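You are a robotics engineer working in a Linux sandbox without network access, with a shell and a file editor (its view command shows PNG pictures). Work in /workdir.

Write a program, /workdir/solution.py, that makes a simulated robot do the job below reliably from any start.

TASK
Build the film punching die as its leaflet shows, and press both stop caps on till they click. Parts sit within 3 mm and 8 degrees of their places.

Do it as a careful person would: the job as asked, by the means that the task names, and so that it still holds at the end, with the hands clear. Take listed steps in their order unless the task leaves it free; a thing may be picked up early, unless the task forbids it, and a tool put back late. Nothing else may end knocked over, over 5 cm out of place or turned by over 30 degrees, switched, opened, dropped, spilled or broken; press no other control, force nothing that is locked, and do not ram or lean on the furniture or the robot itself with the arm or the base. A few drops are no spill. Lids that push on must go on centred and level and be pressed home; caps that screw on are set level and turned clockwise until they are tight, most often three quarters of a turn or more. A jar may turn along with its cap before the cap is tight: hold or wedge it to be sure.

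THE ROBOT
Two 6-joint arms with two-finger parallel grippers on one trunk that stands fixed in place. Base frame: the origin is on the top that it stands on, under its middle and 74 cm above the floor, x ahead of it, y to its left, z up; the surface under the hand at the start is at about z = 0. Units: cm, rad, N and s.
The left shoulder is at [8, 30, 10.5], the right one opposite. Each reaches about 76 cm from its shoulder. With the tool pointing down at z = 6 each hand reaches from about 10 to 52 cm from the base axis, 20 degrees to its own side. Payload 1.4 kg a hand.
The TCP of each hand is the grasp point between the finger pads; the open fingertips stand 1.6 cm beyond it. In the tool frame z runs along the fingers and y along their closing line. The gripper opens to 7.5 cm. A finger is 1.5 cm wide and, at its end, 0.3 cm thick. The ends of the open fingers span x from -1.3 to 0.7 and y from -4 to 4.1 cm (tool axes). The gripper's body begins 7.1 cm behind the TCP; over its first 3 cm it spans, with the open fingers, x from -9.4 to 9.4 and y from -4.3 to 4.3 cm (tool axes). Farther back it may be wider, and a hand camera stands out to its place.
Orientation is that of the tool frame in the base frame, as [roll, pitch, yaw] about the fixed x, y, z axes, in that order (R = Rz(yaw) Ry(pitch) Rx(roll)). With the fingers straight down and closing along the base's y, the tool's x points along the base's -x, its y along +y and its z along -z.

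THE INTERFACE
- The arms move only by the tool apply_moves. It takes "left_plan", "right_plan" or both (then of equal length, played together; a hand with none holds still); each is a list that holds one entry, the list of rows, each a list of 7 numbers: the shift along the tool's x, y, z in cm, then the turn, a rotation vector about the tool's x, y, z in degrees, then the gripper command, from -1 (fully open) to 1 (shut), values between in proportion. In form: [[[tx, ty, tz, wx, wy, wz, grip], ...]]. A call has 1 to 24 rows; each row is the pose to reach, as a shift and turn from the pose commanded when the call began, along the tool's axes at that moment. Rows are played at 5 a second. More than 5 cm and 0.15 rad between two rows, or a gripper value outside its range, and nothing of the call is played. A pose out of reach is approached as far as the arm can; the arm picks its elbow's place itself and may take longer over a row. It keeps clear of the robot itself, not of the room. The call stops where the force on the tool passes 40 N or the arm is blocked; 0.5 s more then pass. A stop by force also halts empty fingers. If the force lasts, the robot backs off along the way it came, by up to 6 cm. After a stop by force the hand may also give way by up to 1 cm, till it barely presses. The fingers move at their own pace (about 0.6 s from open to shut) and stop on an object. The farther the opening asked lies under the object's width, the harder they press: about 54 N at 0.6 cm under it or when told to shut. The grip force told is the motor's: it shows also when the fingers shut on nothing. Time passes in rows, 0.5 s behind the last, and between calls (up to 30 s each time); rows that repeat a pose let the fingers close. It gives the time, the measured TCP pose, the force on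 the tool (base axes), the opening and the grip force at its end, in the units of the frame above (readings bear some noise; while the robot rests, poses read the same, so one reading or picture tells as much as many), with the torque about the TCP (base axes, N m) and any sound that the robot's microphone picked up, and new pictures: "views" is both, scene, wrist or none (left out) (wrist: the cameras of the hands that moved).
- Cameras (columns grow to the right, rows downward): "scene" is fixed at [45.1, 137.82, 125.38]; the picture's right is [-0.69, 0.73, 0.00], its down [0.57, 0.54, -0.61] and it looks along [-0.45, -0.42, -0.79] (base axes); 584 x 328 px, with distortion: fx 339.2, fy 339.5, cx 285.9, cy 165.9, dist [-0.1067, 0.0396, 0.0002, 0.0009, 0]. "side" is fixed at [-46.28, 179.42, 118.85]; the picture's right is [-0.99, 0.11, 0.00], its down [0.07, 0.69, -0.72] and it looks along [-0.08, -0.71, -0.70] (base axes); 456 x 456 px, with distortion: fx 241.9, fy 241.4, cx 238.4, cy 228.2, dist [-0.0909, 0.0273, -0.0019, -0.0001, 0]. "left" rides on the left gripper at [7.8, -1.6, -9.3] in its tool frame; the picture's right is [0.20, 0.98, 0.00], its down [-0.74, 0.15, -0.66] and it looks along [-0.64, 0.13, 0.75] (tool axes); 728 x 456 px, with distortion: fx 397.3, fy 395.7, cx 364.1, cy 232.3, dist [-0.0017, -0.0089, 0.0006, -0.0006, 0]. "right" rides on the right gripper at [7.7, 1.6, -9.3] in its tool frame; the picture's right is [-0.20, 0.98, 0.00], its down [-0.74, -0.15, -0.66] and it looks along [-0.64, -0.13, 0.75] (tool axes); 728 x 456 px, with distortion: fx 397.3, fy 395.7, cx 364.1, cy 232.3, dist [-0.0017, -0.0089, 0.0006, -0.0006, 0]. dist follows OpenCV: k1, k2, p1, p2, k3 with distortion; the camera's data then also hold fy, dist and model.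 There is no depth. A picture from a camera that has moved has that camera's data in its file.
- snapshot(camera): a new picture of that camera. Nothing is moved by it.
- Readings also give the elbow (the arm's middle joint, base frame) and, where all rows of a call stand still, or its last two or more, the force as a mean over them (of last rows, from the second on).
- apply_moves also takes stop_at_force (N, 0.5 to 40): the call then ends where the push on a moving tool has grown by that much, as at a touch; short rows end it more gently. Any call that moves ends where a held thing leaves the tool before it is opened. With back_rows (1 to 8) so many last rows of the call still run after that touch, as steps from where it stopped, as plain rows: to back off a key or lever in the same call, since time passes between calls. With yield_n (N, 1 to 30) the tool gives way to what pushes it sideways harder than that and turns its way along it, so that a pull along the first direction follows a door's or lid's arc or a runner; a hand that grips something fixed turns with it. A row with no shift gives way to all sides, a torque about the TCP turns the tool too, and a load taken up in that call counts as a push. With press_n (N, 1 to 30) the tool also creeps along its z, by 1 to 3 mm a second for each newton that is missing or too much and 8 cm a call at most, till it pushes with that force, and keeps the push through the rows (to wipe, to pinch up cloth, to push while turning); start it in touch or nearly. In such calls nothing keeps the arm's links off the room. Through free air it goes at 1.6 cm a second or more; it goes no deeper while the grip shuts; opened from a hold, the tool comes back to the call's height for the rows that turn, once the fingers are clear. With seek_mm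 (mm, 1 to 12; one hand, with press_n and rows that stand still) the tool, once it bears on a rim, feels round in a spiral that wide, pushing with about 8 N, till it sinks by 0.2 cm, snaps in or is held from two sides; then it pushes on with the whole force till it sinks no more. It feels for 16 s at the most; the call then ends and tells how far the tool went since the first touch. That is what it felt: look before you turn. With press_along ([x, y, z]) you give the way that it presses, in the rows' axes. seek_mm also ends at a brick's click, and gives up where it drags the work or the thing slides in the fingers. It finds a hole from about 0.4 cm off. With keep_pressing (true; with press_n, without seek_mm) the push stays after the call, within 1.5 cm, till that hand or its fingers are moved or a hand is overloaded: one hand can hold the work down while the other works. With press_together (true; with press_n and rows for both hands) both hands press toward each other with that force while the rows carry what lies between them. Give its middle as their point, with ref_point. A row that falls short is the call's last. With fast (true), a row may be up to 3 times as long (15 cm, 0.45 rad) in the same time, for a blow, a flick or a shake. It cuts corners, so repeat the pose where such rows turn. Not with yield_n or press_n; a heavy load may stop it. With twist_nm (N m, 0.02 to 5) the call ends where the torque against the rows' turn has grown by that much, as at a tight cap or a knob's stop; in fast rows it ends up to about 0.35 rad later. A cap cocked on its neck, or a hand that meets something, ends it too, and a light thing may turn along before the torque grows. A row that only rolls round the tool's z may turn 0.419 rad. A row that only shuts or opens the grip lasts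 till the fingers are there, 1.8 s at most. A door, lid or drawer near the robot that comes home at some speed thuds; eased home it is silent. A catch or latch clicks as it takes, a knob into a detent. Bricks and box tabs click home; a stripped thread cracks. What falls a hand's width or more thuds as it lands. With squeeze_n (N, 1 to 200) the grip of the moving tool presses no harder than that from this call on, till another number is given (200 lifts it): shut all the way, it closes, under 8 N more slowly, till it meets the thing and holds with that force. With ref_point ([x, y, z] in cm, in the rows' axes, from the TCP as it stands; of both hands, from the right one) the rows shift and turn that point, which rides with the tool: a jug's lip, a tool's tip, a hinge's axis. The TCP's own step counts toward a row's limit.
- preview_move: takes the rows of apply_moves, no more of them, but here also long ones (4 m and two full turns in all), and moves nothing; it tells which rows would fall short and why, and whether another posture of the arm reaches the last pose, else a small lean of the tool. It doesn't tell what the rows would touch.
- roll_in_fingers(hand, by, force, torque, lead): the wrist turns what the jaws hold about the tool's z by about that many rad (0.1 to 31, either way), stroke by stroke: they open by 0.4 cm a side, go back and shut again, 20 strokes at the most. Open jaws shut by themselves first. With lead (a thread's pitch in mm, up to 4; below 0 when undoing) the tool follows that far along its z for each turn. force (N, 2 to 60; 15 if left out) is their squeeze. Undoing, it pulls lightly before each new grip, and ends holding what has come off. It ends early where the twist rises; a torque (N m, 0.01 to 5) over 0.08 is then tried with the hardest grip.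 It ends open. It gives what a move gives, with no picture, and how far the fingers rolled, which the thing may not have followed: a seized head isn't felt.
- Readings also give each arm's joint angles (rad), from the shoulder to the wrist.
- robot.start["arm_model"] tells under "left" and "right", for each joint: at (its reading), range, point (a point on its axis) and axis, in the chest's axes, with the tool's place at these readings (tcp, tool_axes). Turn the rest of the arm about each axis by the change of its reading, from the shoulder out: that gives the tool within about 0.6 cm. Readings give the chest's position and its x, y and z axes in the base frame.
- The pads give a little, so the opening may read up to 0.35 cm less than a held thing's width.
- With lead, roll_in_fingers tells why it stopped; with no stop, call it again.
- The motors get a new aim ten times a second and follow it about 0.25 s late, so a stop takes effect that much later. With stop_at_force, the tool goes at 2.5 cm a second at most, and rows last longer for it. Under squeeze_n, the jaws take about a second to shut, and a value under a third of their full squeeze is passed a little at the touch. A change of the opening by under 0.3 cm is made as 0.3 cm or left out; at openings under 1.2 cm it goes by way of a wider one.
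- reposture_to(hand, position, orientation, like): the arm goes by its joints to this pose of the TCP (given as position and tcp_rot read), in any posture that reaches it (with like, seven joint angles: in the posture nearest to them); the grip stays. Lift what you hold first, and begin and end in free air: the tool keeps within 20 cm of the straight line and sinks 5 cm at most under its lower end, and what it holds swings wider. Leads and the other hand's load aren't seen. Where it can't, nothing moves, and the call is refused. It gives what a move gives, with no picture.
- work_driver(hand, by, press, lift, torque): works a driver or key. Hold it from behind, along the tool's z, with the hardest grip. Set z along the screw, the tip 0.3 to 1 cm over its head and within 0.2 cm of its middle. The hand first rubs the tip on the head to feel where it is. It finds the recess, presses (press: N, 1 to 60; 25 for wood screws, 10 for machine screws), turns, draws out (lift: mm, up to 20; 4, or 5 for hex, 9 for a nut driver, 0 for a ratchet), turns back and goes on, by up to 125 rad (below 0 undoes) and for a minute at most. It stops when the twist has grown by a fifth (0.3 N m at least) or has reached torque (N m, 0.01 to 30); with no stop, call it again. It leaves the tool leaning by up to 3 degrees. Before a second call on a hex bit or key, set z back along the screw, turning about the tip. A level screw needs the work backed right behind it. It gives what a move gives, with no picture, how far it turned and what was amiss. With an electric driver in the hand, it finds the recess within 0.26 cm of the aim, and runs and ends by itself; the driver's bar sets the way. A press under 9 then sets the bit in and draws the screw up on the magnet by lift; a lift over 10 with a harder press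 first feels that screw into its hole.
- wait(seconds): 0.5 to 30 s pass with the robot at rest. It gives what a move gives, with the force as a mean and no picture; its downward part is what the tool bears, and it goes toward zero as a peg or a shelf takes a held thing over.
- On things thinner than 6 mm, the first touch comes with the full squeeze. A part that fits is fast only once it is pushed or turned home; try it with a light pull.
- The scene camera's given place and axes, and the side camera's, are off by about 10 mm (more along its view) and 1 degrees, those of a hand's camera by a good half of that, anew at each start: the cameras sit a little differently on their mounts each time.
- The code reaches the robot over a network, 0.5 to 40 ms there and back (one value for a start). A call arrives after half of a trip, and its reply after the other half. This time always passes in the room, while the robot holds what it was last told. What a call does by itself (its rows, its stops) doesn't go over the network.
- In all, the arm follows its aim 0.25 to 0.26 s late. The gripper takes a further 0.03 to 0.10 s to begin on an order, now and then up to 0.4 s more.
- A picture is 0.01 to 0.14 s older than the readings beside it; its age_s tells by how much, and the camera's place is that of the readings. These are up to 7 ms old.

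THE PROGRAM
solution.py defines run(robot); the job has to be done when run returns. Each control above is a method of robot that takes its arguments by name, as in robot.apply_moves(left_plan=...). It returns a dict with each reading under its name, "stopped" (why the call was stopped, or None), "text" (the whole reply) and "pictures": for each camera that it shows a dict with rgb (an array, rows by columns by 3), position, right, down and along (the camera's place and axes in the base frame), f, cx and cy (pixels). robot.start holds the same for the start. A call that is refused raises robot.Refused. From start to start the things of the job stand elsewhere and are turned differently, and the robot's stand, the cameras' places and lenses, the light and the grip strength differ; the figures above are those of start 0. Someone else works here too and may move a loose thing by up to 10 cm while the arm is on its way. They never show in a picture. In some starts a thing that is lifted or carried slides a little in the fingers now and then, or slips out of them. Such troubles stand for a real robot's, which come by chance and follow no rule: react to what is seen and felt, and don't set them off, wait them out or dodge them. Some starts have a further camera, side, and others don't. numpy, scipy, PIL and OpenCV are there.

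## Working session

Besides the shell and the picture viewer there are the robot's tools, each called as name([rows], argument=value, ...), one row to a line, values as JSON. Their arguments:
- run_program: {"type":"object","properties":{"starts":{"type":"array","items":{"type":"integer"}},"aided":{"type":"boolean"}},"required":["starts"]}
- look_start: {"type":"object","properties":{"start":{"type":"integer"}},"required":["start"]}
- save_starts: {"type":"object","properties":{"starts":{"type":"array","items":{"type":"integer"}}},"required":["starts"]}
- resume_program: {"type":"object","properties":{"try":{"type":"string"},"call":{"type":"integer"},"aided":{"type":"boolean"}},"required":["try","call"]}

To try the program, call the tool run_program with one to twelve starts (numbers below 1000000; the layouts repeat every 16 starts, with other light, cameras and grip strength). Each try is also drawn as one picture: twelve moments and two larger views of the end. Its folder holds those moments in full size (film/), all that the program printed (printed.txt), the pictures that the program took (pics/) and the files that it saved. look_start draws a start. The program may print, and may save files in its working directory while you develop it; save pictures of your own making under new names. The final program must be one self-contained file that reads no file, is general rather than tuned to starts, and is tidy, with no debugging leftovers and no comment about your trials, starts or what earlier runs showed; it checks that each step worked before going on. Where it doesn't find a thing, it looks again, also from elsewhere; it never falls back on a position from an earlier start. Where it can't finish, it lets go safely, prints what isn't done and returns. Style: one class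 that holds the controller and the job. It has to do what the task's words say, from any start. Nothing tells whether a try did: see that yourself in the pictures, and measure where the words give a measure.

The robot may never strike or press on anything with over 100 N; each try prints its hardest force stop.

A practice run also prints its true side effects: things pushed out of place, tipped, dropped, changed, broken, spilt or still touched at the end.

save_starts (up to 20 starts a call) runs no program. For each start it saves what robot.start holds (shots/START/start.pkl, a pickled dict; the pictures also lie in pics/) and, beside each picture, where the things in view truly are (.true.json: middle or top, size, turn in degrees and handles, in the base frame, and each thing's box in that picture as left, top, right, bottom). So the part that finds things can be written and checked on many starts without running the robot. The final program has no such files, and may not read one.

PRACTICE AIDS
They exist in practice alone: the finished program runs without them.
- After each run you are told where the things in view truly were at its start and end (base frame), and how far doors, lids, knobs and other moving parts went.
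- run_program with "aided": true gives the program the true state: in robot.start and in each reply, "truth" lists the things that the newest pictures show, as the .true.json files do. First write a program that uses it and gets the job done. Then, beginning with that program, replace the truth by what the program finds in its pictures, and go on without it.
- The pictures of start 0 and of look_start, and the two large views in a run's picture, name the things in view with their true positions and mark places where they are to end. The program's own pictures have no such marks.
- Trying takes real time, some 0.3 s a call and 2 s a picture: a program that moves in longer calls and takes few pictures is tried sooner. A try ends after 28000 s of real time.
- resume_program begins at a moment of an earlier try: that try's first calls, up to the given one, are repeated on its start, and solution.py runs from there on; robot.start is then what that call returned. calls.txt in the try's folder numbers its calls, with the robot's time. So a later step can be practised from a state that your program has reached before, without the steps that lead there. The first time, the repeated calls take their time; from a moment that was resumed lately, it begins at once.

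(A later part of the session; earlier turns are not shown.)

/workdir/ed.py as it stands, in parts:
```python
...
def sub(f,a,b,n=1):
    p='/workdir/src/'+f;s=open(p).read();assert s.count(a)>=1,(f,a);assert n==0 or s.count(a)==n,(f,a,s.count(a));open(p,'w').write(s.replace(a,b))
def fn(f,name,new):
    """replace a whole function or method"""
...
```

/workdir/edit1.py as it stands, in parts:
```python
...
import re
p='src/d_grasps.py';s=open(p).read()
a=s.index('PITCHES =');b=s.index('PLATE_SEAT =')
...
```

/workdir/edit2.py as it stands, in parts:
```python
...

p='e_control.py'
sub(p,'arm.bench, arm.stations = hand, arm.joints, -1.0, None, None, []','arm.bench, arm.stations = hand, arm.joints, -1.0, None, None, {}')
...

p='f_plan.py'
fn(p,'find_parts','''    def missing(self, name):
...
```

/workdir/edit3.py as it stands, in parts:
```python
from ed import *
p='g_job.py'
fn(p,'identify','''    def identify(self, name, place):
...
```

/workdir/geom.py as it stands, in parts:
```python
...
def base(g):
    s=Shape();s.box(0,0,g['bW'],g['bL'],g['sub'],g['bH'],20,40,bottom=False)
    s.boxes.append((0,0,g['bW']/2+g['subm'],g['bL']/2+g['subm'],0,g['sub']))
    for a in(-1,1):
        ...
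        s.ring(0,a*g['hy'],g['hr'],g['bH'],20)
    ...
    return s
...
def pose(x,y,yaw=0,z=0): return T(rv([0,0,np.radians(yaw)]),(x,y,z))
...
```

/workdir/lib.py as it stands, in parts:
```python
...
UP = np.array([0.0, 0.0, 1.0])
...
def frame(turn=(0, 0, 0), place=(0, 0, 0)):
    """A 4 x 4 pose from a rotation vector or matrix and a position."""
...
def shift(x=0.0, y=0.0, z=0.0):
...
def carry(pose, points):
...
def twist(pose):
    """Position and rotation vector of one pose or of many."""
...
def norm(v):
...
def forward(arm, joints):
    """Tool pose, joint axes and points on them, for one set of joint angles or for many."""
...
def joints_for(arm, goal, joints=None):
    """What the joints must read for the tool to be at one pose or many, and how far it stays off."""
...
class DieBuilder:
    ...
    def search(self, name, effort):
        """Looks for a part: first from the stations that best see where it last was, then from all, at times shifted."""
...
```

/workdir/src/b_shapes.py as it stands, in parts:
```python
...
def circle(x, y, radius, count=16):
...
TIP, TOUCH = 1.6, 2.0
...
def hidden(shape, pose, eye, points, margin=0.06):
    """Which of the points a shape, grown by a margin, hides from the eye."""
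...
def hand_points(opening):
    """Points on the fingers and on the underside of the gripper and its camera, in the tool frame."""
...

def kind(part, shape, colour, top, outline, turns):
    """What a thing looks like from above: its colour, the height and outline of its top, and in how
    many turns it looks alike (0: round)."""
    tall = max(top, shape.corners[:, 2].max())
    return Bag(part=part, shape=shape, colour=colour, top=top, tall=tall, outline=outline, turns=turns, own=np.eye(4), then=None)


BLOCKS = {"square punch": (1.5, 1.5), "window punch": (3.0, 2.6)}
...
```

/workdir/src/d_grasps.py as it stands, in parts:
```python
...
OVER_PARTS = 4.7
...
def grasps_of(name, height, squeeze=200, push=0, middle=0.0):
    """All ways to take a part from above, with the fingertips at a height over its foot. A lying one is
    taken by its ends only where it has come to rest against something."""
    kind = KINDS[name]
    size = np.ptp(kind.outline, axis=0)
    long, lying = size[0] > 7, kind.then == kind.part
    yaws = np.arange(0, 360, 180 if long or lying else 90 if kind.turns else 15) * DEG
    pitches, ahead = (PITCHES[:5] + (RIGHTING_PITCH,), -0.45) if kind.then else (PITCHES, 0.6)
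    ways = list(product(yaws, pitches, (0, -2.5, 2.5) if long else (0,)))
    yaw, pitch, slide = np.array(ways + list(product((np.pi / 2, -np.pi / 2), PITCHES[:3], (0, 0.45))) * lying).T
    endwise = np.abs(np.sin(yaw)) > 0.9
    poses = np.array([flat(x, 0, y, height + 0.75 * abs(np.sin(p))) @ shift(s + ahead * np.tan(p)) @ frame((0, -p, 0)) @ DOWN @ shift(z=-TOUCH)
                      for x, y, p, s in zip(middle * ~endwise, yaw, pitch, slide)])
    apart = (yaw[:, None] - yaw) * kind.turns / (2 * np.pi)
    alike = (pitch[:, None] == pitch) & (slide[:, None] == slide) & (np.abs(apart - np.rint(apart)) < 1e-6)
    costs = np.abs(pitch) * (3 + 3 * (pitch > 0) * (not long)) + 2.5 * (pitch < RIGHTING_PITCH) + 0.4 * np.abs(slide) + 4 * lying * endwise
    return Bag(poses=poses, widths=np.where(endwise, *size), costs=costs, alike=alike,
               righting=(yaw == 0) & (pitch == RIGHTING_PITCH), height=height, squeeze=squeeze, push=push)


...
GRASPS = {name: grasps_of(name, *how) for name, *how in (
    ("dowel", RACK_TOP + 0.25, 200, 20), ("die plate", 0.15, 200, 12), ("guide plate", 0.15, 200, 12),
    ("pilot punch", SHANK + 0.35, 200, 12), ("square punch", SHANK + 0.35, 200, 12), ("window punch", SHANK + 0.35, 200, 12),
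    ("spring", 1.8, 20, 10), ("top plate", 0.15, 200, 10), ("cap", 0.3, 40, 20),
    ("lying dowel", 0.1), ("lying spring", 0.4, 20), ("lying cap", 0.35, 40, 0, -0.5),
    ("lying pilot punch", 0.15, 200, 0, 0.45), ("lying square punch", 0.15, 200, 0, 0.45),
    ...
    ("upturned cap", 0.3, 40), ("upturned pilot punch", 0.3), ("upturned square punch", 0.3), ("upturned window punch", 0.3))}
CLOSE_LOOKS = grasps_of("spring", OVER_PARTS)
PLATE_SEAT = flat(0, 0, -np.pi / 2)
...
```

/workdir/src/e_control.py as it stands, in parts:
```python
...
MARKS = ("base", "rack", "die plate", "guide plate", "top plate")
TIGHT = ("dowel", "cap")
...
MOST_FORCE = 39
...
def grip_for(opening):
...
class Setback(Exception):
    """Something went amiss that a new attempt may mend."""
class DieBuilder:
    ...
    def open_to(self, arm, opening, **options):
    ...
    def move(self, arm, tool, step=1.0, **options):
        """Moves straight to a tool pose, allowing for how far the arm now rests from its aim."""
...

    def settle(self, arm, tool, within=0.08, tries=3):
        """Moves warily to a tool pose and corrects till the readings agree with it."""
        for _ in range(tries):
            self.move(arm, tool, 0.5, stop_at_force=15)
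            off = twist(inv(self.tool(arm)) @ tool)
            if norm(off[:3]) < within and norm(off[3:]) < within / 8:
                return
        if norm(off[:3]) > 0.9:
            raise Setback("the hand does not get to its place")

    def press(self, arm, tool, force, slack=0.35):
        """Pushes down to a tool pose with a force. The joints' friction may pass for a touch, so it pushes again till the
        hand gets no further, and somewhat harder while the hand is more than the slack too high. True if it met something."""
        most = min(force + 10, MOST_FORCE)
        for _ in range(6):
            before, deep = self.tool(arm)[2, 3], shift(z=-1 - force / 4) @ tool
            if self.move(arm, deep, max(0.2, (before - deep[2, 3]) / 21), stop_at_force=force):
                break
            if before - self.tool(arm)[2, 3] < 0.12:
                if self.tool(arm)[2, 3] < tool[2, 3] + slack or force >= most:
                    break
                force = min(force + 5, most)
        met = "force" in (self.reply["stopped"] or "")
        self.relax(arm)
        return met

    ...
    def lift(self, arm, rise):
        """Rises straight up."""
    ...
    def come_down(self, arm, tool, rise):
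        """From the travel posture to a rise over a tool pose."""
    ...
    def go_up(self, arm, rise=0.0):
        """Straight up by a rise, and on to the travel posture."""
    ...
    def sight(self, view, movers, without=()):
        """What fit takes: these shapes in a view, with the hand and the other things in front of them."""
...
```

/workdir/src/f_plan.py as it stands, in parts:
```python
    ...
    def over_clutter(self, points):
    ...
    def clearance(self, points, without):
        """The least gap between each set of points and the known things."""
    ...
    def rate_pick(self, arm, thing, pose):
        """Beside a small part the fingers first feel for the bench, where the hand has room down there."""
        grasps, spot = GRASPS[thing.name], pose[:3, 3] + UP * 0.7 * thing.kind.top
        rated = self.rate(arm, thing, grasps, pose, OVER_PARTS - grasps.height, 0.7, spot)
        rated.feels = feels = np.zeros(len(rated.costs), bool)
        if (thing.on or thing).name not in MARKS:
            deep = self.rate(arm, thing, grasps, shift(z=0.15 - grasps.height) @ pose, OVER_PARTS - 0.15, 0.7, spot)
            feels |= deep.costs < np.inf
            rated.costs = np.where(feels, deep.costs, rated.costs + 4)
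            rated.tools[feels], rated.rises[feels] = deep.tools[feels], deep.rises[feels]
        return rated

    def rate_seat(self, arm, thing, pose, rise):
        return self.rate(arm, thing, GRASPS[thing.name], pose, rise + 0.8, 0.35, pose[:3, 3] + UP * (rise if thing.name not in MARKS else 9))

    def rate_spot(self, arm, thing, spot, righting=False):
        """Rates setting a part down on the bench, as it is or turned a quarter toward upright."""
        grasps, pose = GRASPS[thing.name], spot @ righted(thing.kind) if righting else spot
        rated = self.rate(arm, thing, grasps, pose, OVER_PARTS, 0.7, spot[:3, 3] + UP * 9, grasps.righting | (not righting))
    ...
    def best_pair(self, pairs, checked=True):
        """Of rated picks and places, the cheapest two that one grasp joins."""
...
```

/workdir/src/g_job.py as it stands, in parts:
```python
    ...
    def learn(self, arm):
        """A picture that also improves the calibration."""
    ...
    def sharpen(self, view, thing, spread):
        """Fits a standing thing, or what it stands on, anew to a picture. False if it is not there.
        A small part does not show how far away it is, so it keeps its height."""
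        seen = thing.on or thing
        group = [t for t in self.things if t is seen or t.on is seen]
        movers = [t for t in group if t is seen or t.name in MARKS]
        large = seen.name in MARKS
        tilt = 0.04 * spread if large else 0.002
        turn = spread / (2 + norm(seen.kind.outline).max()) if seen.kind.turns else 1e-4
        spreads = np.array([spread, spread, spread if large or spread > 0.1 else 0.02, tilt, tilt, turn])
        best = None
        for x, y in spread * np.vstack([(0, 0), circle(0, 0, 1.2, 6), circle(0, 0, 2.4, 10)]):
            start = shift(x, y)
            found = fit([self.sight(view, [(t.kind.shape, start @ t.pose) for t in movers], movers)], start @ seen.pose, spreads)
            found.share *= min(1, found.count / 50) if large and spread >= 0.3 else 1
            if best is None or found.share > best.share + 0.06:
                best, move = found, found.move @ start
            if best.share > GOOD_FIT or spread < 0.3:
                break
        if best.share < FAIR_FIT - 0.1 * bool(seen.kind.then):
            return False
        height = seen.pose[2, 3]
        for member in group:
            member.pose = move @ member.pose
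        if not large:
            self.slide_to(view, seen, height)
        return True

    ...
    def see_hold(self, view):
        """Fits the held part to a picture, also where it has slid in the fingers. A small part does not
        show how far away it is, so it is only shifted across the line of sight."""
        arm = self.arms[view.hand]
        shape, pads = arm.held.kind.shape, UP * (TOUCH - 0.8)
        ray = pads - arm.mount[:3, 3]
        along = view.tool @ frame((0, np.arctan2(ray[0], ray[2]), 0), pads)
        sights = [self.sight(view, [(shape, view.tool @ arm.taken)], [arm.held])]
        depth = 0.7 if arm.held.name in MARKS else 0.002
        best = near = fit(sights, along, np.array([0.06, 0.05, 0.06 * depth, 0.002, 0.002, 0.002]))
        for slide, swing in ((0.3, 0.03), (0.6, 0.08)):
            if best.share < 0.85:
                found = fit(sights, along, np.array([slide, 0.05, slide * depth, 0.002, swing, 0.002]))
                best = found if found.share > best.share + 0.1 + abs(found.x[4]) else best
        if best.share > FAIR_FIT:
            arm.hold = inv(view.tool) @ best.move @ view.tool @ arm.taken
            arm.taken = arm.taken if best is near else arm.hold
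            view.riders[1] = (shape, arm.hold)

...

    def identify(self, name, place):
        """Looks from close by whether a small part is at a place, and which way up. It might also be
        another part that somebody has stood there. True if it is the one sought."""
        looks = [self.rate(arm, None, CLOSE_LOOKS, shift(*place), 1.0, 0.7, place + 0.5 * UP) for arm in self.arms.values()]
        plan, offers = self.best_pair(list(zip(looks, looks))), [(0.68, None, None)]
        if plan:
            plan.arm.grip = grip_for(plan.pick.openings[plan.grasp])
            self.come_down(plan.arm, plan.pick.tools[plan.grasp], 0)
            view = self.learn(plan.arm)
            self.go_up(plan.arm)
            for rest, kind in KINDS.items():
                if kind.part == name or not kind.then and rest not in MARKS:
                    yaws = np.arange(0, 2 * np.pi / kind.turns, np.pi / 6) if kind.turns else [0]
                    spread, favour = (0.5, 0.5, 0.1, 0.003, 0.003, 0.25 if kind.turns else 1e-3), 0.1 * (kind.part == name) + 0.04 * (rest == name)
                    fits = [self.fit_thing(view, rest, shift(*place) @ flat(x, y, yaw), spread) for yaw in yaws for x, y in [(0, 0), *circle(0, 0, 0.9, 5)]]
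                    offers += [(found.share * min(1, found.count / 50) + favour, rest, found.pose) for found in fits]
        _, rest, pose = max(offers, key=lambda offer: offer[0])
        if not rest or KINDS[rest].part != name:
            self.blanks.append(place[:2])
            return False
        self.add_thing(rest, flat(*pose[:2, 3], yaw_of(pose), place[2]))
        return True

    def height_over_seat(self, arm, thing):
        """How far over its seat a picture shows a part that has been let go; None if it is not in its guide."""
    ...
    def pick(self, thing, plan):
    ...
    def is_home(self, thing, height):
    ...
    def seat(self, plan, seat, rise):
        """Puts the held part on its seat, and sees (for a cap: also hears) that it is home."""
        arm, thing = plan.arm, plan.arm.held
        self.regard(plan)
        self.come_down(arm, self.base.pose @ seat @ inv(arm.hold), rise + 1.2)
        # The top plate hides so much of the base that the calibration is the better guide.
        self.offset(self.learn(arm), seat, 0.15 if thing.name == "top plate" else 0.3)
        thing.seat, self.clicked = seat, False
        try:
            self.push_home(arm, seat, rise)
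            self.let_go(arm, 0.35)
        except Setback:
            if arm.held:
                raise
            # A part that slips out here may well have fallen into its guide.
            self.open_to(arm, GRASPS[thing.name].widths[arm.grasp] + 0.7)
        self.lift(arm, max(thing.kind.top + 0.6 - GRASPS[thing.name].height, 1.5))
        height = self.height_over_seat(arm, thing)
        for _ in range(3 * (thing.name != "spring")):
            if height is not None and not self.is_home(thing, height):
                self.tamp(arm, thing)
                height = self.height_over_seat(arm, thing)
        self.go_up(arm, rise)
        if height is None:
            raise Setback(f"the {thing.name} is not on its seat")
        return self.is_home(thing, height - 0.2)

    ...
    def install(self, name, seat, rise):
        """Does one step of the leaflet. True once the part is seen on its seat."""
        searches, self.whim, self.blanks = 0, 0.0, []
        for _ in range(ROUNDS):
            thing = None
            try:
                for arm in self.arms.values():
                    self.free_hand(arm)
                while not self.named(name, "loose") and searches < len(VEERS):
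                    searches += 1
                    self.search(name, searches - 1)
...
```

```bash
cd /workdir; W=150 ./lg 031_start223 | awk '/STEP 6/,/STEP 7/' | cut -c1-140 | head -90
```

```text
[395] STEP 6 window punch t=511 real 485
[398] PLAN window punch [44.31 -9.57] right cost 7.0 pitch -0.17 grasp 10 26 
[409]   press 9 dz 0.08 F [-2.2 -1.1  1.2]
[418] PICKED width 2.95 hold (0.13 0.00 0.08|-0.0 0.1 -0.0)
[421]   offset [0.34 0.14 1.79] hold (0.15 0.00 0.10|-0.0 0.2 0.1) TRUE [26.8, 8.3, 5.8] yaw 90.0 tilt 1
[425]   offset [-0.01  0.2   2.17] hold (0.04 0.06 0.08|-0.0 5.0 0.0) TRUE [26.6, 8.6, 6.1] yaw 90.0 tilt 0
[429]   offset [-0.19 -0.02  1.95] hold (0.04 -0.03 0.08|-0.0 5.0 -0.0) TRUE [26.5, 8.7, 5.9] yaw 90.0 tilt 5
[433]   offset [-0.   -0.05  1.68] hold (0.04 -0.04 0.08|0.0 5.0 -0.0) TRUE [26.5, 8.5, 5.7] yaw 90.0 tilt 5
[435]   press 10 dz 0.27 F [ 1.5  2.  -0.5]
[436]   offset [ 0.1  -0.1   1.71] hold (0.04 -0.04 0.08|0.0 5.0 -0.0) TRUE [26.4, 8.4, 5.7] yaw 90.0 tilt 5
[442]   offset [-0.08 -0.08  2.44] hold (0.04 -0.04 0.08|0.0 5.0 -0.0) TRUE [26.5, 8.6, 6.4] yaw 90.0 tilt 5
[446]   offset [0.13 0.08 1.83] hold (0.04 -0.04 0.08|0.0 5.0 -0.0) TRUE [26.6, 8.4, 5.8] yaw 90.0 tilt 5
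[449]   offset [0.02 0.22 1.96] hold (0.04 -0.04 0.08|0.0 5.1 -0.0) TRUE [26.8, 8.5, 5.9] yaw 90.0 tilt 5
[451]   press 10 dz -0.01 F [-0.4 -3.4 -2.3]
[452]   offset [0.01 0.24 1.59] hold (0.04 -0.03 0.08|0.0 5.0 -0.0) TRUE [26.8, 8.5, 5.6] yaw 90.0 tilt 5
[457]   offset [0.03 0.05 2.19] hold (0.04 -0.04 0.08|-0.0 5.0 -0.0) TRUE [26.6, 8.5, 6.2] yaw 90.0 tilt 5
[461]   offset [0.02 0.04 1.97] hold (0.04 -0.04 0.08|0.0 5.0 -0.0) TRUE [26.6, 8.5, 6.0] yaw 90.0 tilt 5
[463]   press 10 dz 0.10 F [-1.9 -3.3 -1.6]
[464]   offset [-0.22  0.32  1.71] hold (0.04 0.06 0.08|0.0 5.0 0.1) TRUE [26.8, 8.8, 5.7] yaw 90.0 tilt 4
[469]   offset [-0.13 -0.05  2.24] hold (0.04 -0.04 0.08|0.0 5.0 -0.0) TRUE [26.5, 8.7, 6.2] yaw 90.0 tilt 5
[473]   offset [-0.03  0.07  1.91] hold (0.04 -0.03 0.08|0.0 5.0 -0.0) TRUE [26.6, 8.6, 5.9] yaw 90.0 tilt 5
[475]   press 10 dz -0.05 F [-0.3  0.1  0.2]
[476]   offset [0.04 0.09 1.62] hold (0.04 -0.04 0.08|0.0 5.0 -0.0) TRUE [26.6, 8.5, 5.6] yaw 90.0 tilt 5
[481]   offset [-0.02 -0.03  2.12] hold (0.04 -0.04 0.08|0.0 5.0 -0.0) TRUE [26.5, 8.6, 6.1] yaw 90.0 tilt 5
[483]   press 10 dz 0.02 F [ 0.6 -0.2 -0.6]
[484]   offset [ 0.04 -0.05  1.62] hold (0.04 -0.04 0.08|0.0 5.0 -0.0) TRUE [26.5, 8.5, 5.6] yaw 90.0 tilt 5
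[489]   offset [-0.01  0.09  2.05] hold (0.04 -0.03 0.08|0.0 5.0 -0.0) TRUE [26.7, 8.5, 6.0] yaw 90.0 tilt 5
[491]   press 10 dz 0.01 F [1.2 0.2 1.6]
[492]   offset [0.03 0.08 1.61] hold (0.04 -0.04 0.08|0.0 5.0 -0.0) TRUE [26.6, 8.5, 5.6] yaw 90.0 tilt 5
[497]   offset [ 0.   -0.09  1.91] hold (0.04 -0.03 0.08|-0.0 5.0 -0.0) TRUE [26.5, 8.5, 5.9] yaw 90.0 tilt 5
[499]   press 10 dz 0.03 F [ 0.5 -0.3 -1. ]
[500]   offset [ 0.03 -0.11  1.63] hold (0.04 -0.04 0.08|0.0 5.0 -0.0) TRUE [26.4, 8.5, 5.6] yaw 90.0 tilt 5
[505]   offset [-0.1  -0.02  2.21] hold (0.04 -0.04 0.08|0.0 5.0 -0.0) TRUE [26.5, 8.6, 6.2] yaw 90.0 tilt 5
[509]   offset [-0.05  0.11  1.76] hold (0.04 -0.04 0.08|0.0 5.1 -0.0) TRUE [26.7, 8.6, 5.7] yaw 90.0 tilt 5
[511]   press 10 dz -0.01 F [-0.7 -2.6 -1. ]
[512]   offset [-0.    0.16  1.61] hold (0.04 -0.03 0.08|0.0 4.9 -0.1) TRUE [26.7, 8.5, 5.6] yaw 90.0 tilt 5
[517]   offset [-0.03 -0.18  2.13] hold (0.04 -0.03 0.08|0.0 5.0 -0.0) TRUE [26.4, 8.6, 6.1] yaw 90.0 tilt 5
[521]   offset [-0.11 -0.16  2.07] hold (0.04 -0.04 0.08|0.0 5.0 -0.0) TRUE [26.4, 8.6, 6.1] yaw 90.0 tilt 5
[523]   press 10 dz 0.11 F [0.  1.1 0.7]
[524]   offset [-0.29  0.13  1.72] hold (0.04 -0.03 0.08|0.0 5.0 -0.0) TRUE [26.7, 8.8, 5.7] yaw 90.0 tilt 4
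[529]   offset [-0.11 -0.25  2.24] hold (0.04 -0.03 0.08|0.0 5.0 -0.0) TRUE [26.3, 8.6, 6.2] yaw 90.0 tilt 5
[533]   offset [-0.04 -0.12  1.87] hold (0.04 -0.03 0.08|0.0 5.0 -0.0) TRUE [26.4, 8.6, 5.9] yaw 90.0 tilt 5
[535]   press 10 dz 0.00 F [-0.2  1.2  0.8]
[536]   offset [-0.01 -0.06  1.6 ] hold (0.04 -0.03 0.08|0.0 5.0 -0.1) TRUE [26.5, 8.6, 5.6] yaw 90.0 tilt 5
[541]   offset [-0.15 -0.27  2.25] hold (0.04 -0.03 0.08|0.0 5.0 -0.0) TRUE [26.3, 8.7, 6.2] yaw 90.0 tilt 5
[545]   offset [-0.14 -0.16  2.17] hold (0.04 -0.04 0.08|0.0 5.0 -0.0) TRUE [26.4, 8.7, 6.2] yaw 90.0 tilt 5
[549]   offset [ 0.05 -0.37  1.73] hold (0.04 -0.03 0.08|0.0 5.0 -0.0) TRUE [26.2, 8.5, 5.7] yaw 90.0 tilt 6
[550]   press 10 dz 0.06 F [-0.4  1.1 -0.4]
[551]   offset [-0.02 -0.22  1.62] hold (0.04 -0.04 0.08|0.0 5.0 -0.0) TRUE [26.3, 8.6, 5.6] yaw 90.0 tilt 5
[556]   offset [ 0.23 -0.11  2.23] hold (0.04 -0.03 0.08|0.0 5.0 -0.1) TRUE [26.4, 8.3, 6.2] yaw 90.0 tilt 5
[560]   offset [0.2  0.13 1.92] hold (0.04 -0.04 0.08|0.0 5.0 -0.0) TRUE [26.7, 8.3, 5.9] yaw 90.0 tilt 5
[564]   offset [0.26 0.12 1.9 ] hold (0.04 -0.04 0.08|0.0 5.0 -0.0) TRUE [26.7, 8.3, 5.9] yaw 90.0 tilt 5
[566]   press 10 dz 0.15 F [ 0.6 -0.6 -0.1]
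[567]   offset [0.28 0.18 1.74] hold (0.04 -0.03 0.07|0.0 4.8 -0.1) TRUE [26.7, 8.3, 5.7] yaw 89.0 tilt 5
[572]   offset [-0.08  0.05  2.3 ] hold (0.04 -0.03 0.07|0.0 5.0 -0.0) TRUE [26.6, 8.6, 6.3] yaw 90.0 tilt 5
[576]   offset [-0.07  0.1   1.85] hold (0.04 -0.04 0.08|0.0 5.0 -0.0) TRUE [26.6, 8.6, 5.8] yaw 90.0 tilt 5
[578]   press 10 dz 0.12 F [-2.  -4.2 -1.9]
[579]   offset [-0.16  0.26  1.72] hold (0.04 -0.03 0.08|0.1 5.0 -0.1) TRUE [26.8, 8.7, 5.7] yaw 89.0 tilt 4
[584]   offset [-0.07 -0.23  2.11] hold (0.04 -0.03 0.08|0.0 5.0 -0.1) TRUE [26.3, 8.6, 6.1] yaw 90.0 tilt 5
[588]   offset [-0.05 -0.16  1.9 ] hold (0.04 -0.03 0.08|0.0 5.0 -0.0) TRUE [26.4, 8.6, 5.9] yaw 90.0 tilt 5
[590]   press 10 dz -0.02 F [-0.8 -3.2 -1.2]
[591]   offset [ 0.05 -0.16  1.63] hold (0.04 -0.03 0.08|0.0 4.9 -0.1) TRUE [26.4, 8.5, 5.6] yaw 90.0 tilt 5
[592] SETBACK the window punch does not go in
[594] PUT ASIDE
[595] SET DOWN
[602]   press 8 dz 0.37 F [ 0.  -0.8 -0.5]
[610] PLAN window punch [ 14.02 -19.02] right cost 5.7 pitch 0.17 grasp 1 17 
[619]   press 9 dz 0.02 F [ 0.7  0.1 -0.4]
[627] PICKED width 2.56 hold (-0.05 0.00 -0.11|0.0 0.1 0.0)
[631]   offset [0.21 0.34 2.06] hold (-0.03 -0.10 -0.10|-0.1 0.0 0.0) TRUE [27.1, 8.3, 6.2] yaw 90.0 tilt 1
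[635]   offset [-0.03 -0.09  2.18] hold (-0.03 -0.11 -0.10|-0.1 0.1 0.0) TRUE [26.6, 8.5, 6.4] yaw 91.0 tilt 1
[639]   offset [-0.08 -0.18  1.76] hold (-0.03 -0.01 -0.10|0.0 0.0 -0.1) TRUE [26.6, 8.6, 6.0] yaw 90.0 tilt 1
[643]   offset [0.1  0.12 1.8 ] hold (-0.03 -0.00 -0.11|0.1 -0.1 -0.1) TRUE [27.0, 8.4, 6.0] yaw 90.0 tilt 1
[645]   press 10 dz 0.07 F [-0.4 -0.1 -0.4]
[646]   offset [-0.02  0.18  1.48] hold (-0.03 -0.00 -0.10|0.0 -0.0 -0.0) TRUE [27.0, 8.5, 5.7] yaw 90.0 tilt 1
[651]   offset [ 0.02 -0.03  1.82] hold (-0.03 -0.00 -0.10|0.0 -0.0 -0.0) TRUE [26.8, 8.5, 6.0] yaw 90.0 tilt 1
[654]   press 10 dz -1.48 F [-0.8 -1.  -0.1]
[655]   offset [ 0.   -0.03 -0.02] hold (-0.03 -0.00 -0.10|0.0 -0.0 -0.0) TRUE [26.8, 8.5, 4.2] yaw 90.0 tilt 0
[655] ENTERED
[656]   press 12 dz -0.05 F [-1.  -3.1 -1.9]
[657]   offset [ 0.01 -0.03 -0.03] hold (-0.03 -0.00 -0.10|0.0 -0.0 -0.0) TRUE [26.8, 8.5, 4.2] yaw 90.0 tilt 0
[660] HEIGHT window punch -0.06 TRUE [26.8, 8.5, 4.2] yaw 90.0 tilt 0
[662] STEP 7 spring t=806 real 815
```

```bash
cd /workdir; grep -E "^\[(421|425|429|433|436|446)\]" runs/031_start223/log.txt | cut -c1-140; python3 crop.py --help 2>&1 | head -5; cat crop.py | head -30
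```

```text
[421]    fit window punch (0.02 0.00 0.00|0.0 0.0 0.1) 0.64/125
[421]    fit window punch (0.58 -0.05 0.00|0.0 -1.7 0.0) 0.64/125
[421]    fit window punch (0.01 -0.02 0.00|0.0 4.9 -0.0) 0.79/126
[421]    fit guide plate (-0.10 0.30 0.37|0.8 0.1 -0.1) 0.96/366
[421]   offset [0.34 0.14 1.79] hold (0.15 0.00 0.10|-0.0 0.2 0.1) TRUE [26.8, 8.3, 5.8] yaw 90.0 tilt 1
[425]    fit window punch (-0.09 0.03 0.00|0.0 -0.0 0.1) 0.61/125
[425]    fit window punch (0.01 0.06 -0.00|0.0 4.8 0.0) 0.81/126
[425]    fit window punch (-0.00 -0.03 -0.00|0.0 7.4 -0.0) 0.84/126
[425]    fit guide plate (-0.01 -0.04 0.03|-0.0 0.0 -0.0) 0.96/361
[425]   offset [-0.01  0.2   2.17] hold (0.04 0.06 0.08|-0.0 5.0 0.0) TRUE [26.6, 8.6, 6.1] yaw 90.0 tilt 0
[429]    fit window punch (-0.00 -0.09 0.00|-0.0 0.0 -0.0) 0.76/126
[429]    fit window punch (-0.00 -0.09 0.00|-0.0 0.3 -0.0) 0.76/126
[429]    fit window punch (-0.00 -0.09 0.00|-0.0 0.2 -0.0) 0.76/126
[429]    fit guide plate (0.04 -0.00 -0.10|-0.0 -0.0 -0.1) 0.94/366
[429]   offset [-0.19 -0.02  1.95] hold (0.04 -0.03 0.08|-0.0 5.0 -0.0) TRUE [26.5, 8.7, 5.9] yaw 90.0 tilt 5
[433]    fit window punch (-0.00 -0.09 0.00|-0.0 0.1 -0.0) 0.78/126
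[433]    fit window punch (-0.00 -0.09 0.00|-0.0 0.4 -0.0) 0.78/126
[433]    fit window punch (-0.00 -0.09 0.00|-0.0 0.3 -0.0) 0.77/126
[433]    fit guide plate (0.03 -0.04 0.05|-0.0 0.1 -0.1) 0.93/365
[433]   offset [-0.   -0.05  1.68] hold (0.04 -0.04 0.08|0.0 5.0 -0.0) TRUE [26.5, 8.5, 5.7] yaw 90.0 tilt 5
[436]    fit window punch (-0.00 -0.09 0.00|0.0 0.1 -0.0) 0.79/126
[436]    fit window punch (-0.00 -0.10 0.00|0.0 0.4 -0.0) 0.79/126
[436]    fit window punch (-0.00 -0.10 0.00|0.0 0.3 -0.0) 0.80/126
[436]    fit guide plate (-0.18 0.09 -0.03|0.0 -0.0 0.2) 0.93/365
[436]   offset [ 0.1  -0.1   1.71] hold (0.04 -0.04 0.08|0.0 5.0 -0.0) TRUE [26.4, 8.4, 5.7] yaw 90.0 tilt 5
[446]    fit window punch (-0.01 -0.10 0.00|0.0 0.1 -0.1) 0.80/126
[446]    fit window punch (0.00 -0.10 -0.00|0.0 1.0 -0.0) 0.78/126
[446]    fit window punch (0.00 -0.10 -0.00|0.0 1.2 -0.0) 0.79/126
[446]    fit guide plate (0.03 -0.02 0.02|0.0 -0.0 0.1) 0.93/364
[446]   offset [0.13 0.08 1.83] hold (0.04 -0.04 0.08|0.0 5.0 -0.0) TRUE [26.6, 8.4, 5.8] yaw 90.0 tilt 5
Traceback (most recent call last):
  File "/workdir/crop.py", line 4, in <module>
    d=glob.glob('/workdir/runs/'+sys.argv[1]+'*')[0];cols=int(sys.argv[2]);x0,y0,x1,y1=[2*int(v) for v in sys.argv[3:7]];sc=float(sys.argv[7]);ims=[]
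      ~~~~~~~~~~~~~~~~~~~~~~~~~~~~~~~~~~~~~~~~~~~^^^
IndexError: list index out of range
import sys,cv2,glob
from mont import mont
# crop.py run cols x0 y0 x1 y1 scale n...
d=glob.glob('/workdir/runs/'+sys.argv[1]+'*')[0];cols=int(sys.argv[2]);x0,y0,x1,y1=[2*int(v) for v in sys.argv[3:7]];sc=float(sys.argv[7]);ims=[]
for n in sys.argv[8:]:
    im=cv2.imread(f'{d}/ov/{int(n):04d}.jpg')
    if im is None:
        g=glob.glob(f"{d}/pics/{int(n):03d}_*.png")
        if not g: continue
        im=cv2.resize(cv2.imread(g[0]),None,fx=2,fy=2,interpolation=2)
    im=im[y0:y1,x0:x1].copy();cv2.putText(im,n,(5,35),0,1.1,(0,255,255),2);ims.append(im)
mont(ims,cols,'/workdir/v/a.png',sc)
```

```bash
cd /workdir; python3 crop.py 031_start223 2 230 170 480 360 1.3 421 425 429 436
```

```text
(no output)
```

View /workdir/v/a.png

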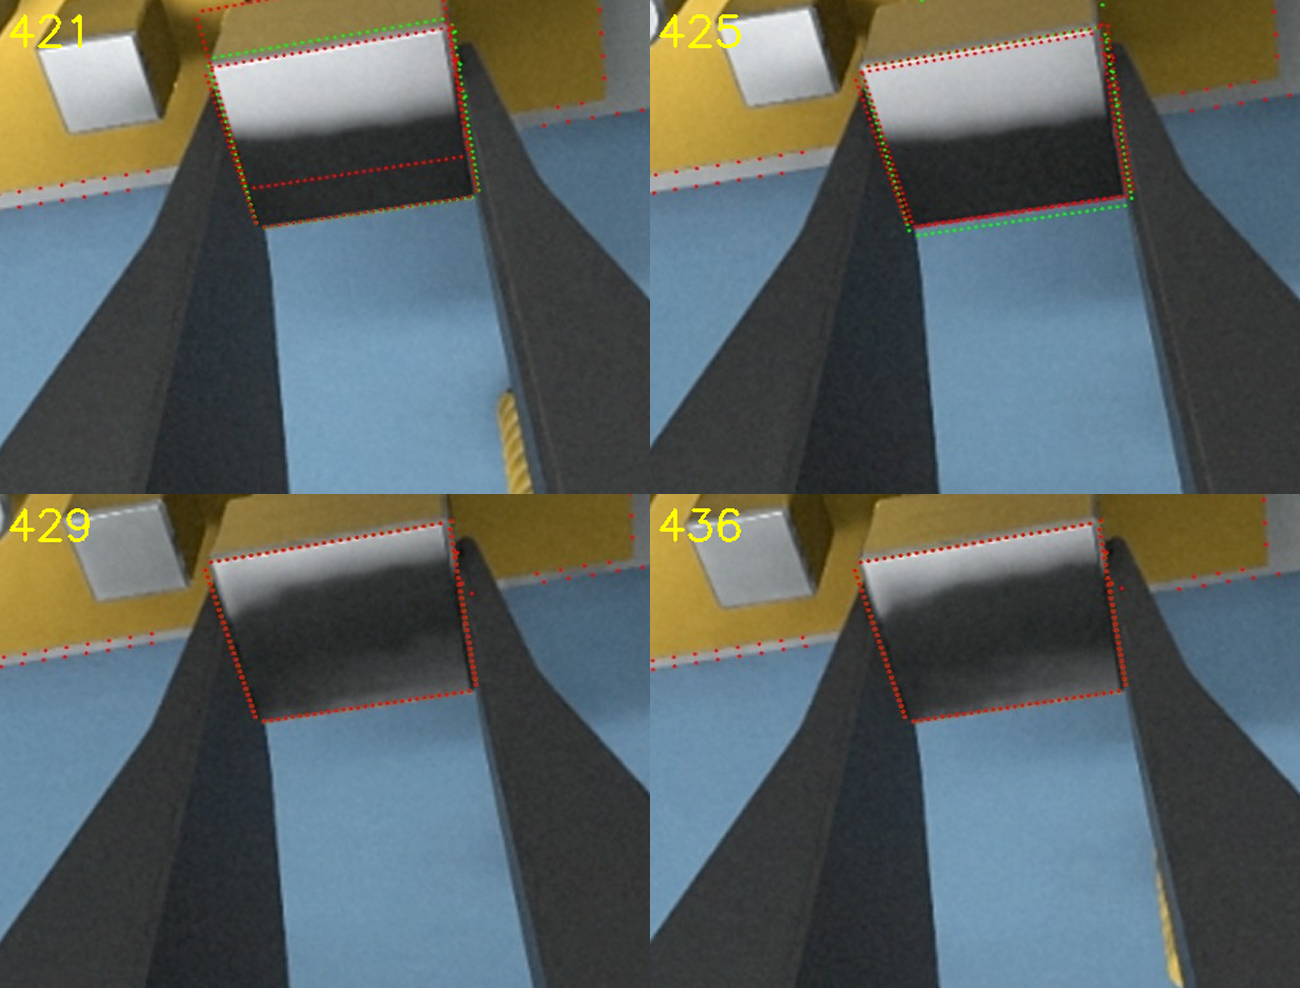

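```bash
cd /workdir; cat > t30.py <<'E'
import glob,re,sys
import numpy as np
for f in sorted(sum([glob.glob('runs/%s*/log.txt'%p) for p in sys.argv[1:]],[])):
    last=None;name=None;pend=None
    for l in open(f):
        m=re.match(r'\[\d+\] PLAN (.*?) \[',l)
        if m: name=m[1]
        m=re.search(r'hold \((\S+) (\S+) (\S+)\|(\S+) (\S+) (\S+)\)',l)
        if not m: continue
        h=np.array([float(x) for x in m.groups()]);t=re.search(r'tilt (\d+)',l);t=t and int(t[1])
        if pend:
            pend.append(t)
            if len(pend)>=8: print(*pend);pend=None
        if 'PICKED' not in l and last is not None and (abs(h[4]-last[4])>1.2 or abs(h[0]-last[0])>0.22):
            if pend: print(*pend)
            pend=[f.split('/')[1],l.split()[0],name,(h-last)[[0,2,4]].round(2),'tilts',t]
        if 'PICKED' in l and pend: print(*pend);pend=None
        last=h
E
python3 t30.py 030 031 022
```

```text
022_start18 [193] die plate [ 0.09  0.4  -3.2 ] tilts 3 1 0
022_start21 [121] dowel [-0.01  0.02  1.6 ] tilts 1 1 0
022_start21 [159] die plate [ 0.06  0.34 -2.4 ] tilts 2 0 0
022_start21 [325] pilot punch [ 0.06  0.   -3.  ] tilts 2 2 None
022_start21 [363] square punch [-0.11 -0.01  3.1 ] tilts 30 32 33
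022_start24 [477] square punch [-0.02  0.    1.9 ] tilts 2 3 3
022_start25 [173] die plate [-0.03 -0.02  1.4 ] tilts 0 None
022_start25 [597] top plate [-0.13 -0.04  1.3 ] tilts 2 None
022_start29 [69] dowel [ 0.01 -0.02 -2.2 ] tilts 0 0 None
030_start209 [177] die plate [ 0.14  0.06 -5.6 ] tilts 6 0
030_start209 [180] die plate [-0.15 -0.06  5.7 ] tilts 0 0 None
030_start211 [564] window punch [-0.02  0.01  2.2 ] tilts 1 2 3
030_start212 [570] top plate [-0.14 -0.01  1.9 ] tilts 3 2 2
030_start212 [617] top plate [-0.15 -0.03  1.8 ] tilts 2 3
030_start212 [619] top plate [-0.04 -0.01  1.4 ] tilts 3 None
030_start213 [141] die plate [ 0.06  0.21 -2.3 ] tilts 3 0 0
031_start218 [191] guide plate [ 0.13  0.32 -3.2 ] tilts 3 1 1
031_start218 [520] cap [ 0.08 -0.02 -4.9 ] tilts 0 0 None
031_start219 [201] guide plate [ 0.09  0.48 -3.9 ] tilts 4 1 0
031_start220 [337] window punch [ 0.04  0.02 -1.3 ] tilts 1 0 0
031_start221 [548] top plate [ 0.03  0.01 -2.  ] tilts 1 1 1
031_start221 [563] top plate [-0.1  -0.01  1.3 ] tilts 2 None
031_start223 [425] window punch [-0.11 -0.02  4.8 ] tilts 0 5 5
```

```bash
cd /workdir; sed -i '/^t=\[c/,$d' t26.py; python3 t26.py 025_start21 158-166 | head -9; grep -E "^\[1[56][0-9]\]" runs/025_start21/log.txt | cut -c1-160 | head -20; cat ed.py
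```

```text
158 q [-1.89  0.43  2.1   1.32  0.47  0.82] M [-0.02, 0.05, 0.0] pts [[2.0, 43.0, 34.0], [-4.0, 61.0, 18.0], [-4.0, 59.0, 10.0], [1.0, 56.0, 11.0]] [14.43 56.42 10.42] False
160 q [-1.89  0.53  2.11  1.22  0.46  0.82] M [-0.07, -0.05, 0.06] pts [[1.0, 45.0, 33.0], [-4.0, 61.0, 15.0], [-4.0, 60.0, 7.0], [1.0, 57.0, 8.0]] [14.37 56.76  7.53] True
161 q [-1.89  0.53  2.12  1.22  0.47  0.82] M [-0.08, -0.05, -0.01] pts [[1.0, 45.0, 33.0], [-4.0, 61.0, 15.0], [-4.0, 59.0, 7.0], [1.0, 57.0, 8.0]] [14.41 56.63  7.47] True
162 q [-1.89  0.53  2.12  1.23  0.47  0.82] M [-0.06, 0.14, 0.0] pts [[1.0, 45.0, 33.0], [-4.0, 61.0, 15.0], [-4.0, 59.0, 7.0], [1.0, 57.0, 8.0]] [14.46 56.54  7.51] True
163 q [-1.9   0.53  2.12  1.24  0.47  0.82] M [-0.09, -0.06, 0.06] pts [[1.0, 45.0, 33.0], [-4.0, 61.0, 15.0], [-4.0, 59.0, 7.0], [1.0, 56.0, 8.0]] [14.4  56.52  7.63] True
164 q [-1.9   0.53  2.12  1.23  0.47  0.82] M [-0.38, -0.17, 0.03] pts [[1.0, 45.0, 33.0], [-4.0, 61.0, 15.0], [-4.0, 59.0, 6.0], [1.0, 57.0, 8.0]] [14.38 56.6   7.47] True
165 q [-1.89  0.42  2.09  1.36  0.47  0.82] M [0.02, 0.03, 0.01] pts [[2.0, 42.0, 35.0], [-4.0, 61.0, 19.0], [-4.0, 59.0, 10.0], [1.0, 56.0, 12.0]] [14.45 56.41 11.27] True
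166 q [-1.9   0.42  2.08  1.37  0.47  0.82] M [0.01, 0.01, 0.02] pts [[2.0, 42.0, 35.0], [-4.0, 61.0, 19.0], [-4.0, 59.0, 11.0], [1.0, 56.0, 12.0]] [14.41 56.45 11.48] False
[[ 6.01 30.02  6.41]
[150]    >> stopped in row 5 (left hand): force
[151]    >> stopped in row 7 (left hand): force
[152]    >> stopped in row 8 (left hand): force
[152]   press 10 dz 3.19 F [0.8 0.7 1.4]
[153]    >> stopped in row 3 (left hand): force
[160]    >> the left forearm leant on something, up to 4 N
[160]    >> stopped in row 11 (left hand): force
[161]    >> the left forearm leant on something, up to 4 N
[161]    >> stopped in row 6 (left hand): force
[162]    >> the left forearm leant on something, up to 14 N
[162]    >> stopped in row 9 (left hand): force
[163]    >> the left forearm leant on something, up to 24 N
[163]    >> stopped in row 10 (left hand): force
[163]   press 10 dz 2.61 F [0.4 1.1 0.9]
[164]    >> the left forearm leant on something, up to 13 N
[165]    >> the left forearm leant on something, up to 13 N
import re
def sub(f,a,b,n=1):
    p='/workdir/src/'+f;s=open(p).read();assert s.count(a)>=1,(f,a);assert n==0 or s.count(a)==n,(f,a,s.count(a));open(p,'w').write(s.replace(a,b))
def fn(f,name,new):
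    """replace a whole function or method"""
    p='/workdir/src/'+f;s=open(p).read()
    m=re.search(r'^( *)def '+name+r'\(.*?(?=\n+\1(def |@|# ---)|\n\n+[^ \n]|\n*\Z)',s,re.S|re.M);assert m,(f,name)
    a=m.start()
    if not new.strip():
        open(p,'w').write(s[:a].rstrip('\n')+s[m.end():]);return
    open(p,'w').write(s[:a]+new.strip('\n')+s[m.end():])
```

```bash
cd /workdir; cp -r src src_old7; cat > edit4.py <<'E'
from ed import *
# pressing ends at the click; settling tries harder while far off
fn('e_control.py','settle','''
    def settle(self, arm, tool, within=0.08, tries=3):
        """Moves warily to a tool pose and corrects till the readings agree with it. Friction may pass
        for a touch, so a hand that stays far off gets two firmer tries."""
        for k in range(tries + 2):
            self.move(arm, tool, 0.5, stop_at_force=15 if k < tries else 22)
            off = twist(inv(self.tool(arm)) @ tool)
            if norm(off[:3]) < within and norm(off[3:]) < within / 8 or k >= tries - 1 and norm(off[:3]) < 0.9:
                return
        raise Setback("the hand does not get to its place")
''')
sub('e_control.py','''stop_at_force=force):
                break''','''stop_at_force=force) or self.clicked:
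                break''')
sub('g_job.py','searches, self.whim, self.blanks = 0, 0.0, []','searches, self.whim, self.blanks, self.clicked = 0, 0.0, [], False')
# wrist
sub('b_shapes.py','''def kind(part, shape''','''# Points round and under each of the wrist's joints, with room to spare.
WRIST = np.vstack([np.c_[circle(0, 0, 7.5, 10), np.full(10, -3.5)], np.c_[circle(0, 0, 3, 6), np.full(6, -6)]])


def kind(part, shape''')
fn('f_plan.py','rate','''
    def rate(self, arm, thing, grasps, pose, rise, slack, spot, allowed=True, keen=2.0):
        """For each grasp of a part at a pose, the tool's pose and a cost: low where the arm is at ease there and
        a rise higher, the wrist is clear, the fingers have room to open by the slack, and the camera sees the spot."""
        tools, openings = pose @ grasps.poses, np.minimum(grasps.widths + 2 * slack, 7.5)
        costs = np.where(allowed, grasps.costs + np.square(norm(tools[:, :2, 3] - arm.points[0, :2]) / 35), np.inf)
        chosen = np.flatnonzero(costs < np.inf)
        joints, miss = joints_for(arm, np.array([tools[chosen], shift(z=rise) @ tools[chosen]]))
        margin = np.minimum(joints - arm.low, arm.high - joints).min((0, 2))
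        reached = (miss.max(0) < 0.05) & (margin > 0.04)
        costs[chosen] += np.where(reached, 0.1 / np.maximum(margin, 0.04), np.inf)
        chosen = chosen[reached]
        if len(chosen):
            hands = {opening: hand_points(opening) for opening in set(openings)}
            points = np.array([carry(tools[k], hands[openings[k]]) for k in chosen])
            over_bench = points[:, hands[openings[0]][:, 2] < -3, 2].min(-1)
            wrists = forward(arm, joints[0, reached] + arm.errors[:6])[2]
            points = np.concatenate([points, wrists[:, 3, None] + WRIST, wrists[:, 4, None] + WRIST], 1)
            gap = np.minimum(self.clearance(points, thing), 4 * over_bench - 1)
            costs[chosen] += np.where(gap > 0.12, 0.6 / np.maximum(gap, 0.12), np.inf) + np.maximum(0, 2 - self.over_clutter(points).min(-1))
            tall = [t for t in self.things if t is not thing and t.state in ("fixed", "seated") and norm(t.pose[:2, 3] - spot[:2]) < 16]
            ring = spot + np.c_[circle(0, 0, 0.5, 6), np.full(6, 0.1)]
            for k in chosen[costs[chosen] < np.inf] if tall else ():
                eye = (tools[k] @ arm.mount)[:3, 3] + UP * rise / 2
                costs[k] += keen * np.any([hidden(t.kind.shape, t.pose, eye, ring) for t in tall], 0).mean()
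        costs += self.whim * self.random.random(len(costs))
        return Bag(arm=arm, alike=grasps.alike, tools=tools, openings=openings, costs=costs, rises=np.full(len(costs), rise), tried=set(), spot=None, then=None)
''')
sub('f_plan.py','OVER_PARTS - grasps.height, 0.7, spot)','OVER_PARTS - grasps.height, 0.7, spot, keen=5)')
sub('f_plan.py','OVER_PARTS - 0.15, 0.7, spot)','OVER_PARTS - 0.15, 0.7, spot, keen=5)')
fn('f_plan.py','rate_seat','''
    def rate_seat(self, arm, thing, pose, rise):
        """The wrist gives way under a firm push unless the hand is nearly upright."""
        grasps, spot = GRASPS[thing.name], pose[:3, 3] + UP * (rise if thing.name not in MARKS else 9)
        return self.rate(arm, thing, grasps, pose, rise + 0.8, 0.35, spot, (grasps.leans < 0.4) | (thing.name not in TIGHT))
''')
sub('d_grasps.py','costs=costs, alike=alike,','costs=costs, alike=alike, leans=np.abs(pitch),')
sub('d_grasps.py','CLOSE_LOOKS = grasps_of("spring", OVER_PARTS)','HOVERS = grasps_of("spring", 0)')
# hidden parts keep their estimate; blocks do not show their lean
sub('g_job.py','''        A small part does not show how far away it is, so it keeps its height."""
        seen = thing.on or thing''','''        A small part does not show how far away it is, so it keeps its height; a hidden one keeps its place."""
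        seen = thing.on or thing''')
sub('g_job.py','''            found.share *= min(1, found.count / 50) if large''','''            if best is None and not large and found.count < 22:
                return True
            found.share *= min(1, found.count / 50) if large''')
sub('g_job.py','''        show how far away it is, so it is only shifted across the line of sight."""''','''        show how far away it is, so it is only shifted across the line of sight; nor does a block show its lean."""''')
sub('g_job.py','0.002, swing, 0.002]))','0.002, 0.002 if arm.held.name in BLOCKS else swing, 0.002]))')
sub('g_job.py','''    def identify(self, name, place):''','''    def hover(self, place, low, high, thing=None, lean=1.0):
        """Brings an open hand high over a place, such that it could go on down to low. Gives its arm, if one gets there."""
        looks = [self.rate(arm, thing, HOVERS, shift(*place + low * UP), high - low, 0.7, place + 0.5 * UP, HOVERS.leans <= lean, 5)
                 for arm in self.arms.values()]
        plan = self.best_pair(list(zip(looks, looks)))
        if plan:
            plan.arm.grip = grip_for(plan.pick.openings[plan.grasp])
            self.come_down(plan.arm, plan.pick.tools[plan.grasp], high - low)
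        return plan and plan.arm

    def identify(self, name, place):''')
sub('g_job.py','''        looks = [self.rate(arm, None, CLOSE_LOOKS, shift(*place), 1.0, 0.7, place + 0.5 * UP) for arm in self.arms.values()]
        plan, offers = self.best_pair(list(zip(looks, looks))), [(0.68, None, None)]
        if plan:
            plan.arm.grip = grip_for(plan.pick.openings[plan.grasp])
            self.come_down(plan.arm, plan.pick.tools[plan.grasp], 0)
            view = self.learn(plan.arm)
            self.go_up(plan.arm)
''','''        arm, offers = self.hover(place, OVER_PARTS - 0.2, OVER_PARTS), [(0.68, None, None)]
        if arm:
            view = self.learn(arm)
            self.go_up(arm)
''')
sub('g_job.py','''rest, found.pose) for found in fits]
''','''rest, found.pose) for found in fits
                               if self.clearance(np.array([(*found.pose[:2, 3], place[2] + 0.5)]), None) > 0.2]
''')
fn('g_job.py','tamp','''
    def tamp(self, thing, rise):
        """Has a second look, with an upright hand, at a part that does not seem to be home, and if need
        be presses it down with the shut fingertips. Gives its height over the seat, as height_over_seat does."""
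        def top():
            return carry(self.base.pose @ thing.seat, UP * thing.kind.tall)

        clear = min(rise, 3.2) + 0.8
        arm = self.hover(top(), 0.2, clear, thing, 0)
        if not arm:
            return None
        self.learn(arm)
        height = self.height_over_seat(arm, thing)
        for force in (25, MOST_FORCE, MOST_FORCE) if thing.name in TIGHT else (12, 20) * (thing.name != "spring"):
            if height is None or self.is_home(thing, height):
                break
            tool = frame(self.tool(arm)[:3, :3], top()) @ shift(z=-TOUCH)
            self.open_to(arm, 0)
            self.settle(arm, shift(z=max(height, 0) + 0.7) @ tool)
            self.press(arm, tool, force)
            self.lift(arm, clear)
            self.open_to(arm, 3.5)
            height = self.height_over_seat(arm, thing)
        self.go_up(arm, 1.0)
        return height
''')
sub('g_job.py','''        for _ in range(3 * (thing.name != "spring")):
            if height is not None and not self.is_home(thing, height):
                self.tamp(arm, thing)
                height = self.height_over_seat(arm, thing)
        self.go_up(arm, rise)
''','''        self.go_up(arm, rise)
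        if thing.state == "lost" or thing.state == "seated" and not self.is_home(thing, height):
            height = self.tamp(thing, rise)
''')
E
python3 edit4.py && python3 build.py && grep -n "CLOSE_LOOKS" *.py src/*.py | grep -v "^edit\|^fallback"; cat e3.py
```

```text
"""recovery test: lets chosen parts go in mid swing"""
from dbg import *
import dbg
def run(robot,steps=None,ck=None,first=0,last=12):
    start=int(os.getcwd().split('start')[-1].split('_')[0]);rnd=np.random.default_rng(start)
    todo=set(steps if steps is not None else [[0,4,7,10],[1,5,8,11],[0,6,7,11],[1,4,5,6]][start%4])
    seat=DieBuilder.seat
    def w(s,plan,st,rise):
        k=[i for i,x in enumerate(STEPS) if x[1] is st][0];A=plan.arm
        if k in todo:
            todo.discard(k);s.regard(plan);s.make_way(A)
            travel,over,_,_=s.way_down(A,s.base.pose@st@inv(A.hold),rise+1.2)
            path=(s.swing(A,A.aim,travel)+s.swing(A,travel,over,.7))[:24];n=rnd.integers(1,max(2,int(len(path)*.6)));path=path[:n+3]
            rows=s.rows(A,path,1.)
            for r in rows[A.hand+'_plan'][0][n:]: r[6]=grip_for(A.width+1.5)
            log('DROP',A.held.name,'at',true_tool(A,path[-2])[:3,3]);A.is_down=True
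            s.read(s.robot.apply_moves(**rows,views='none'));A.aim=A.joints;s.open_to(A,0)
        return seat(s,plan,st,rise)
    DieBuilder.seat=w
    go(robot,ck,first,most=14)
```

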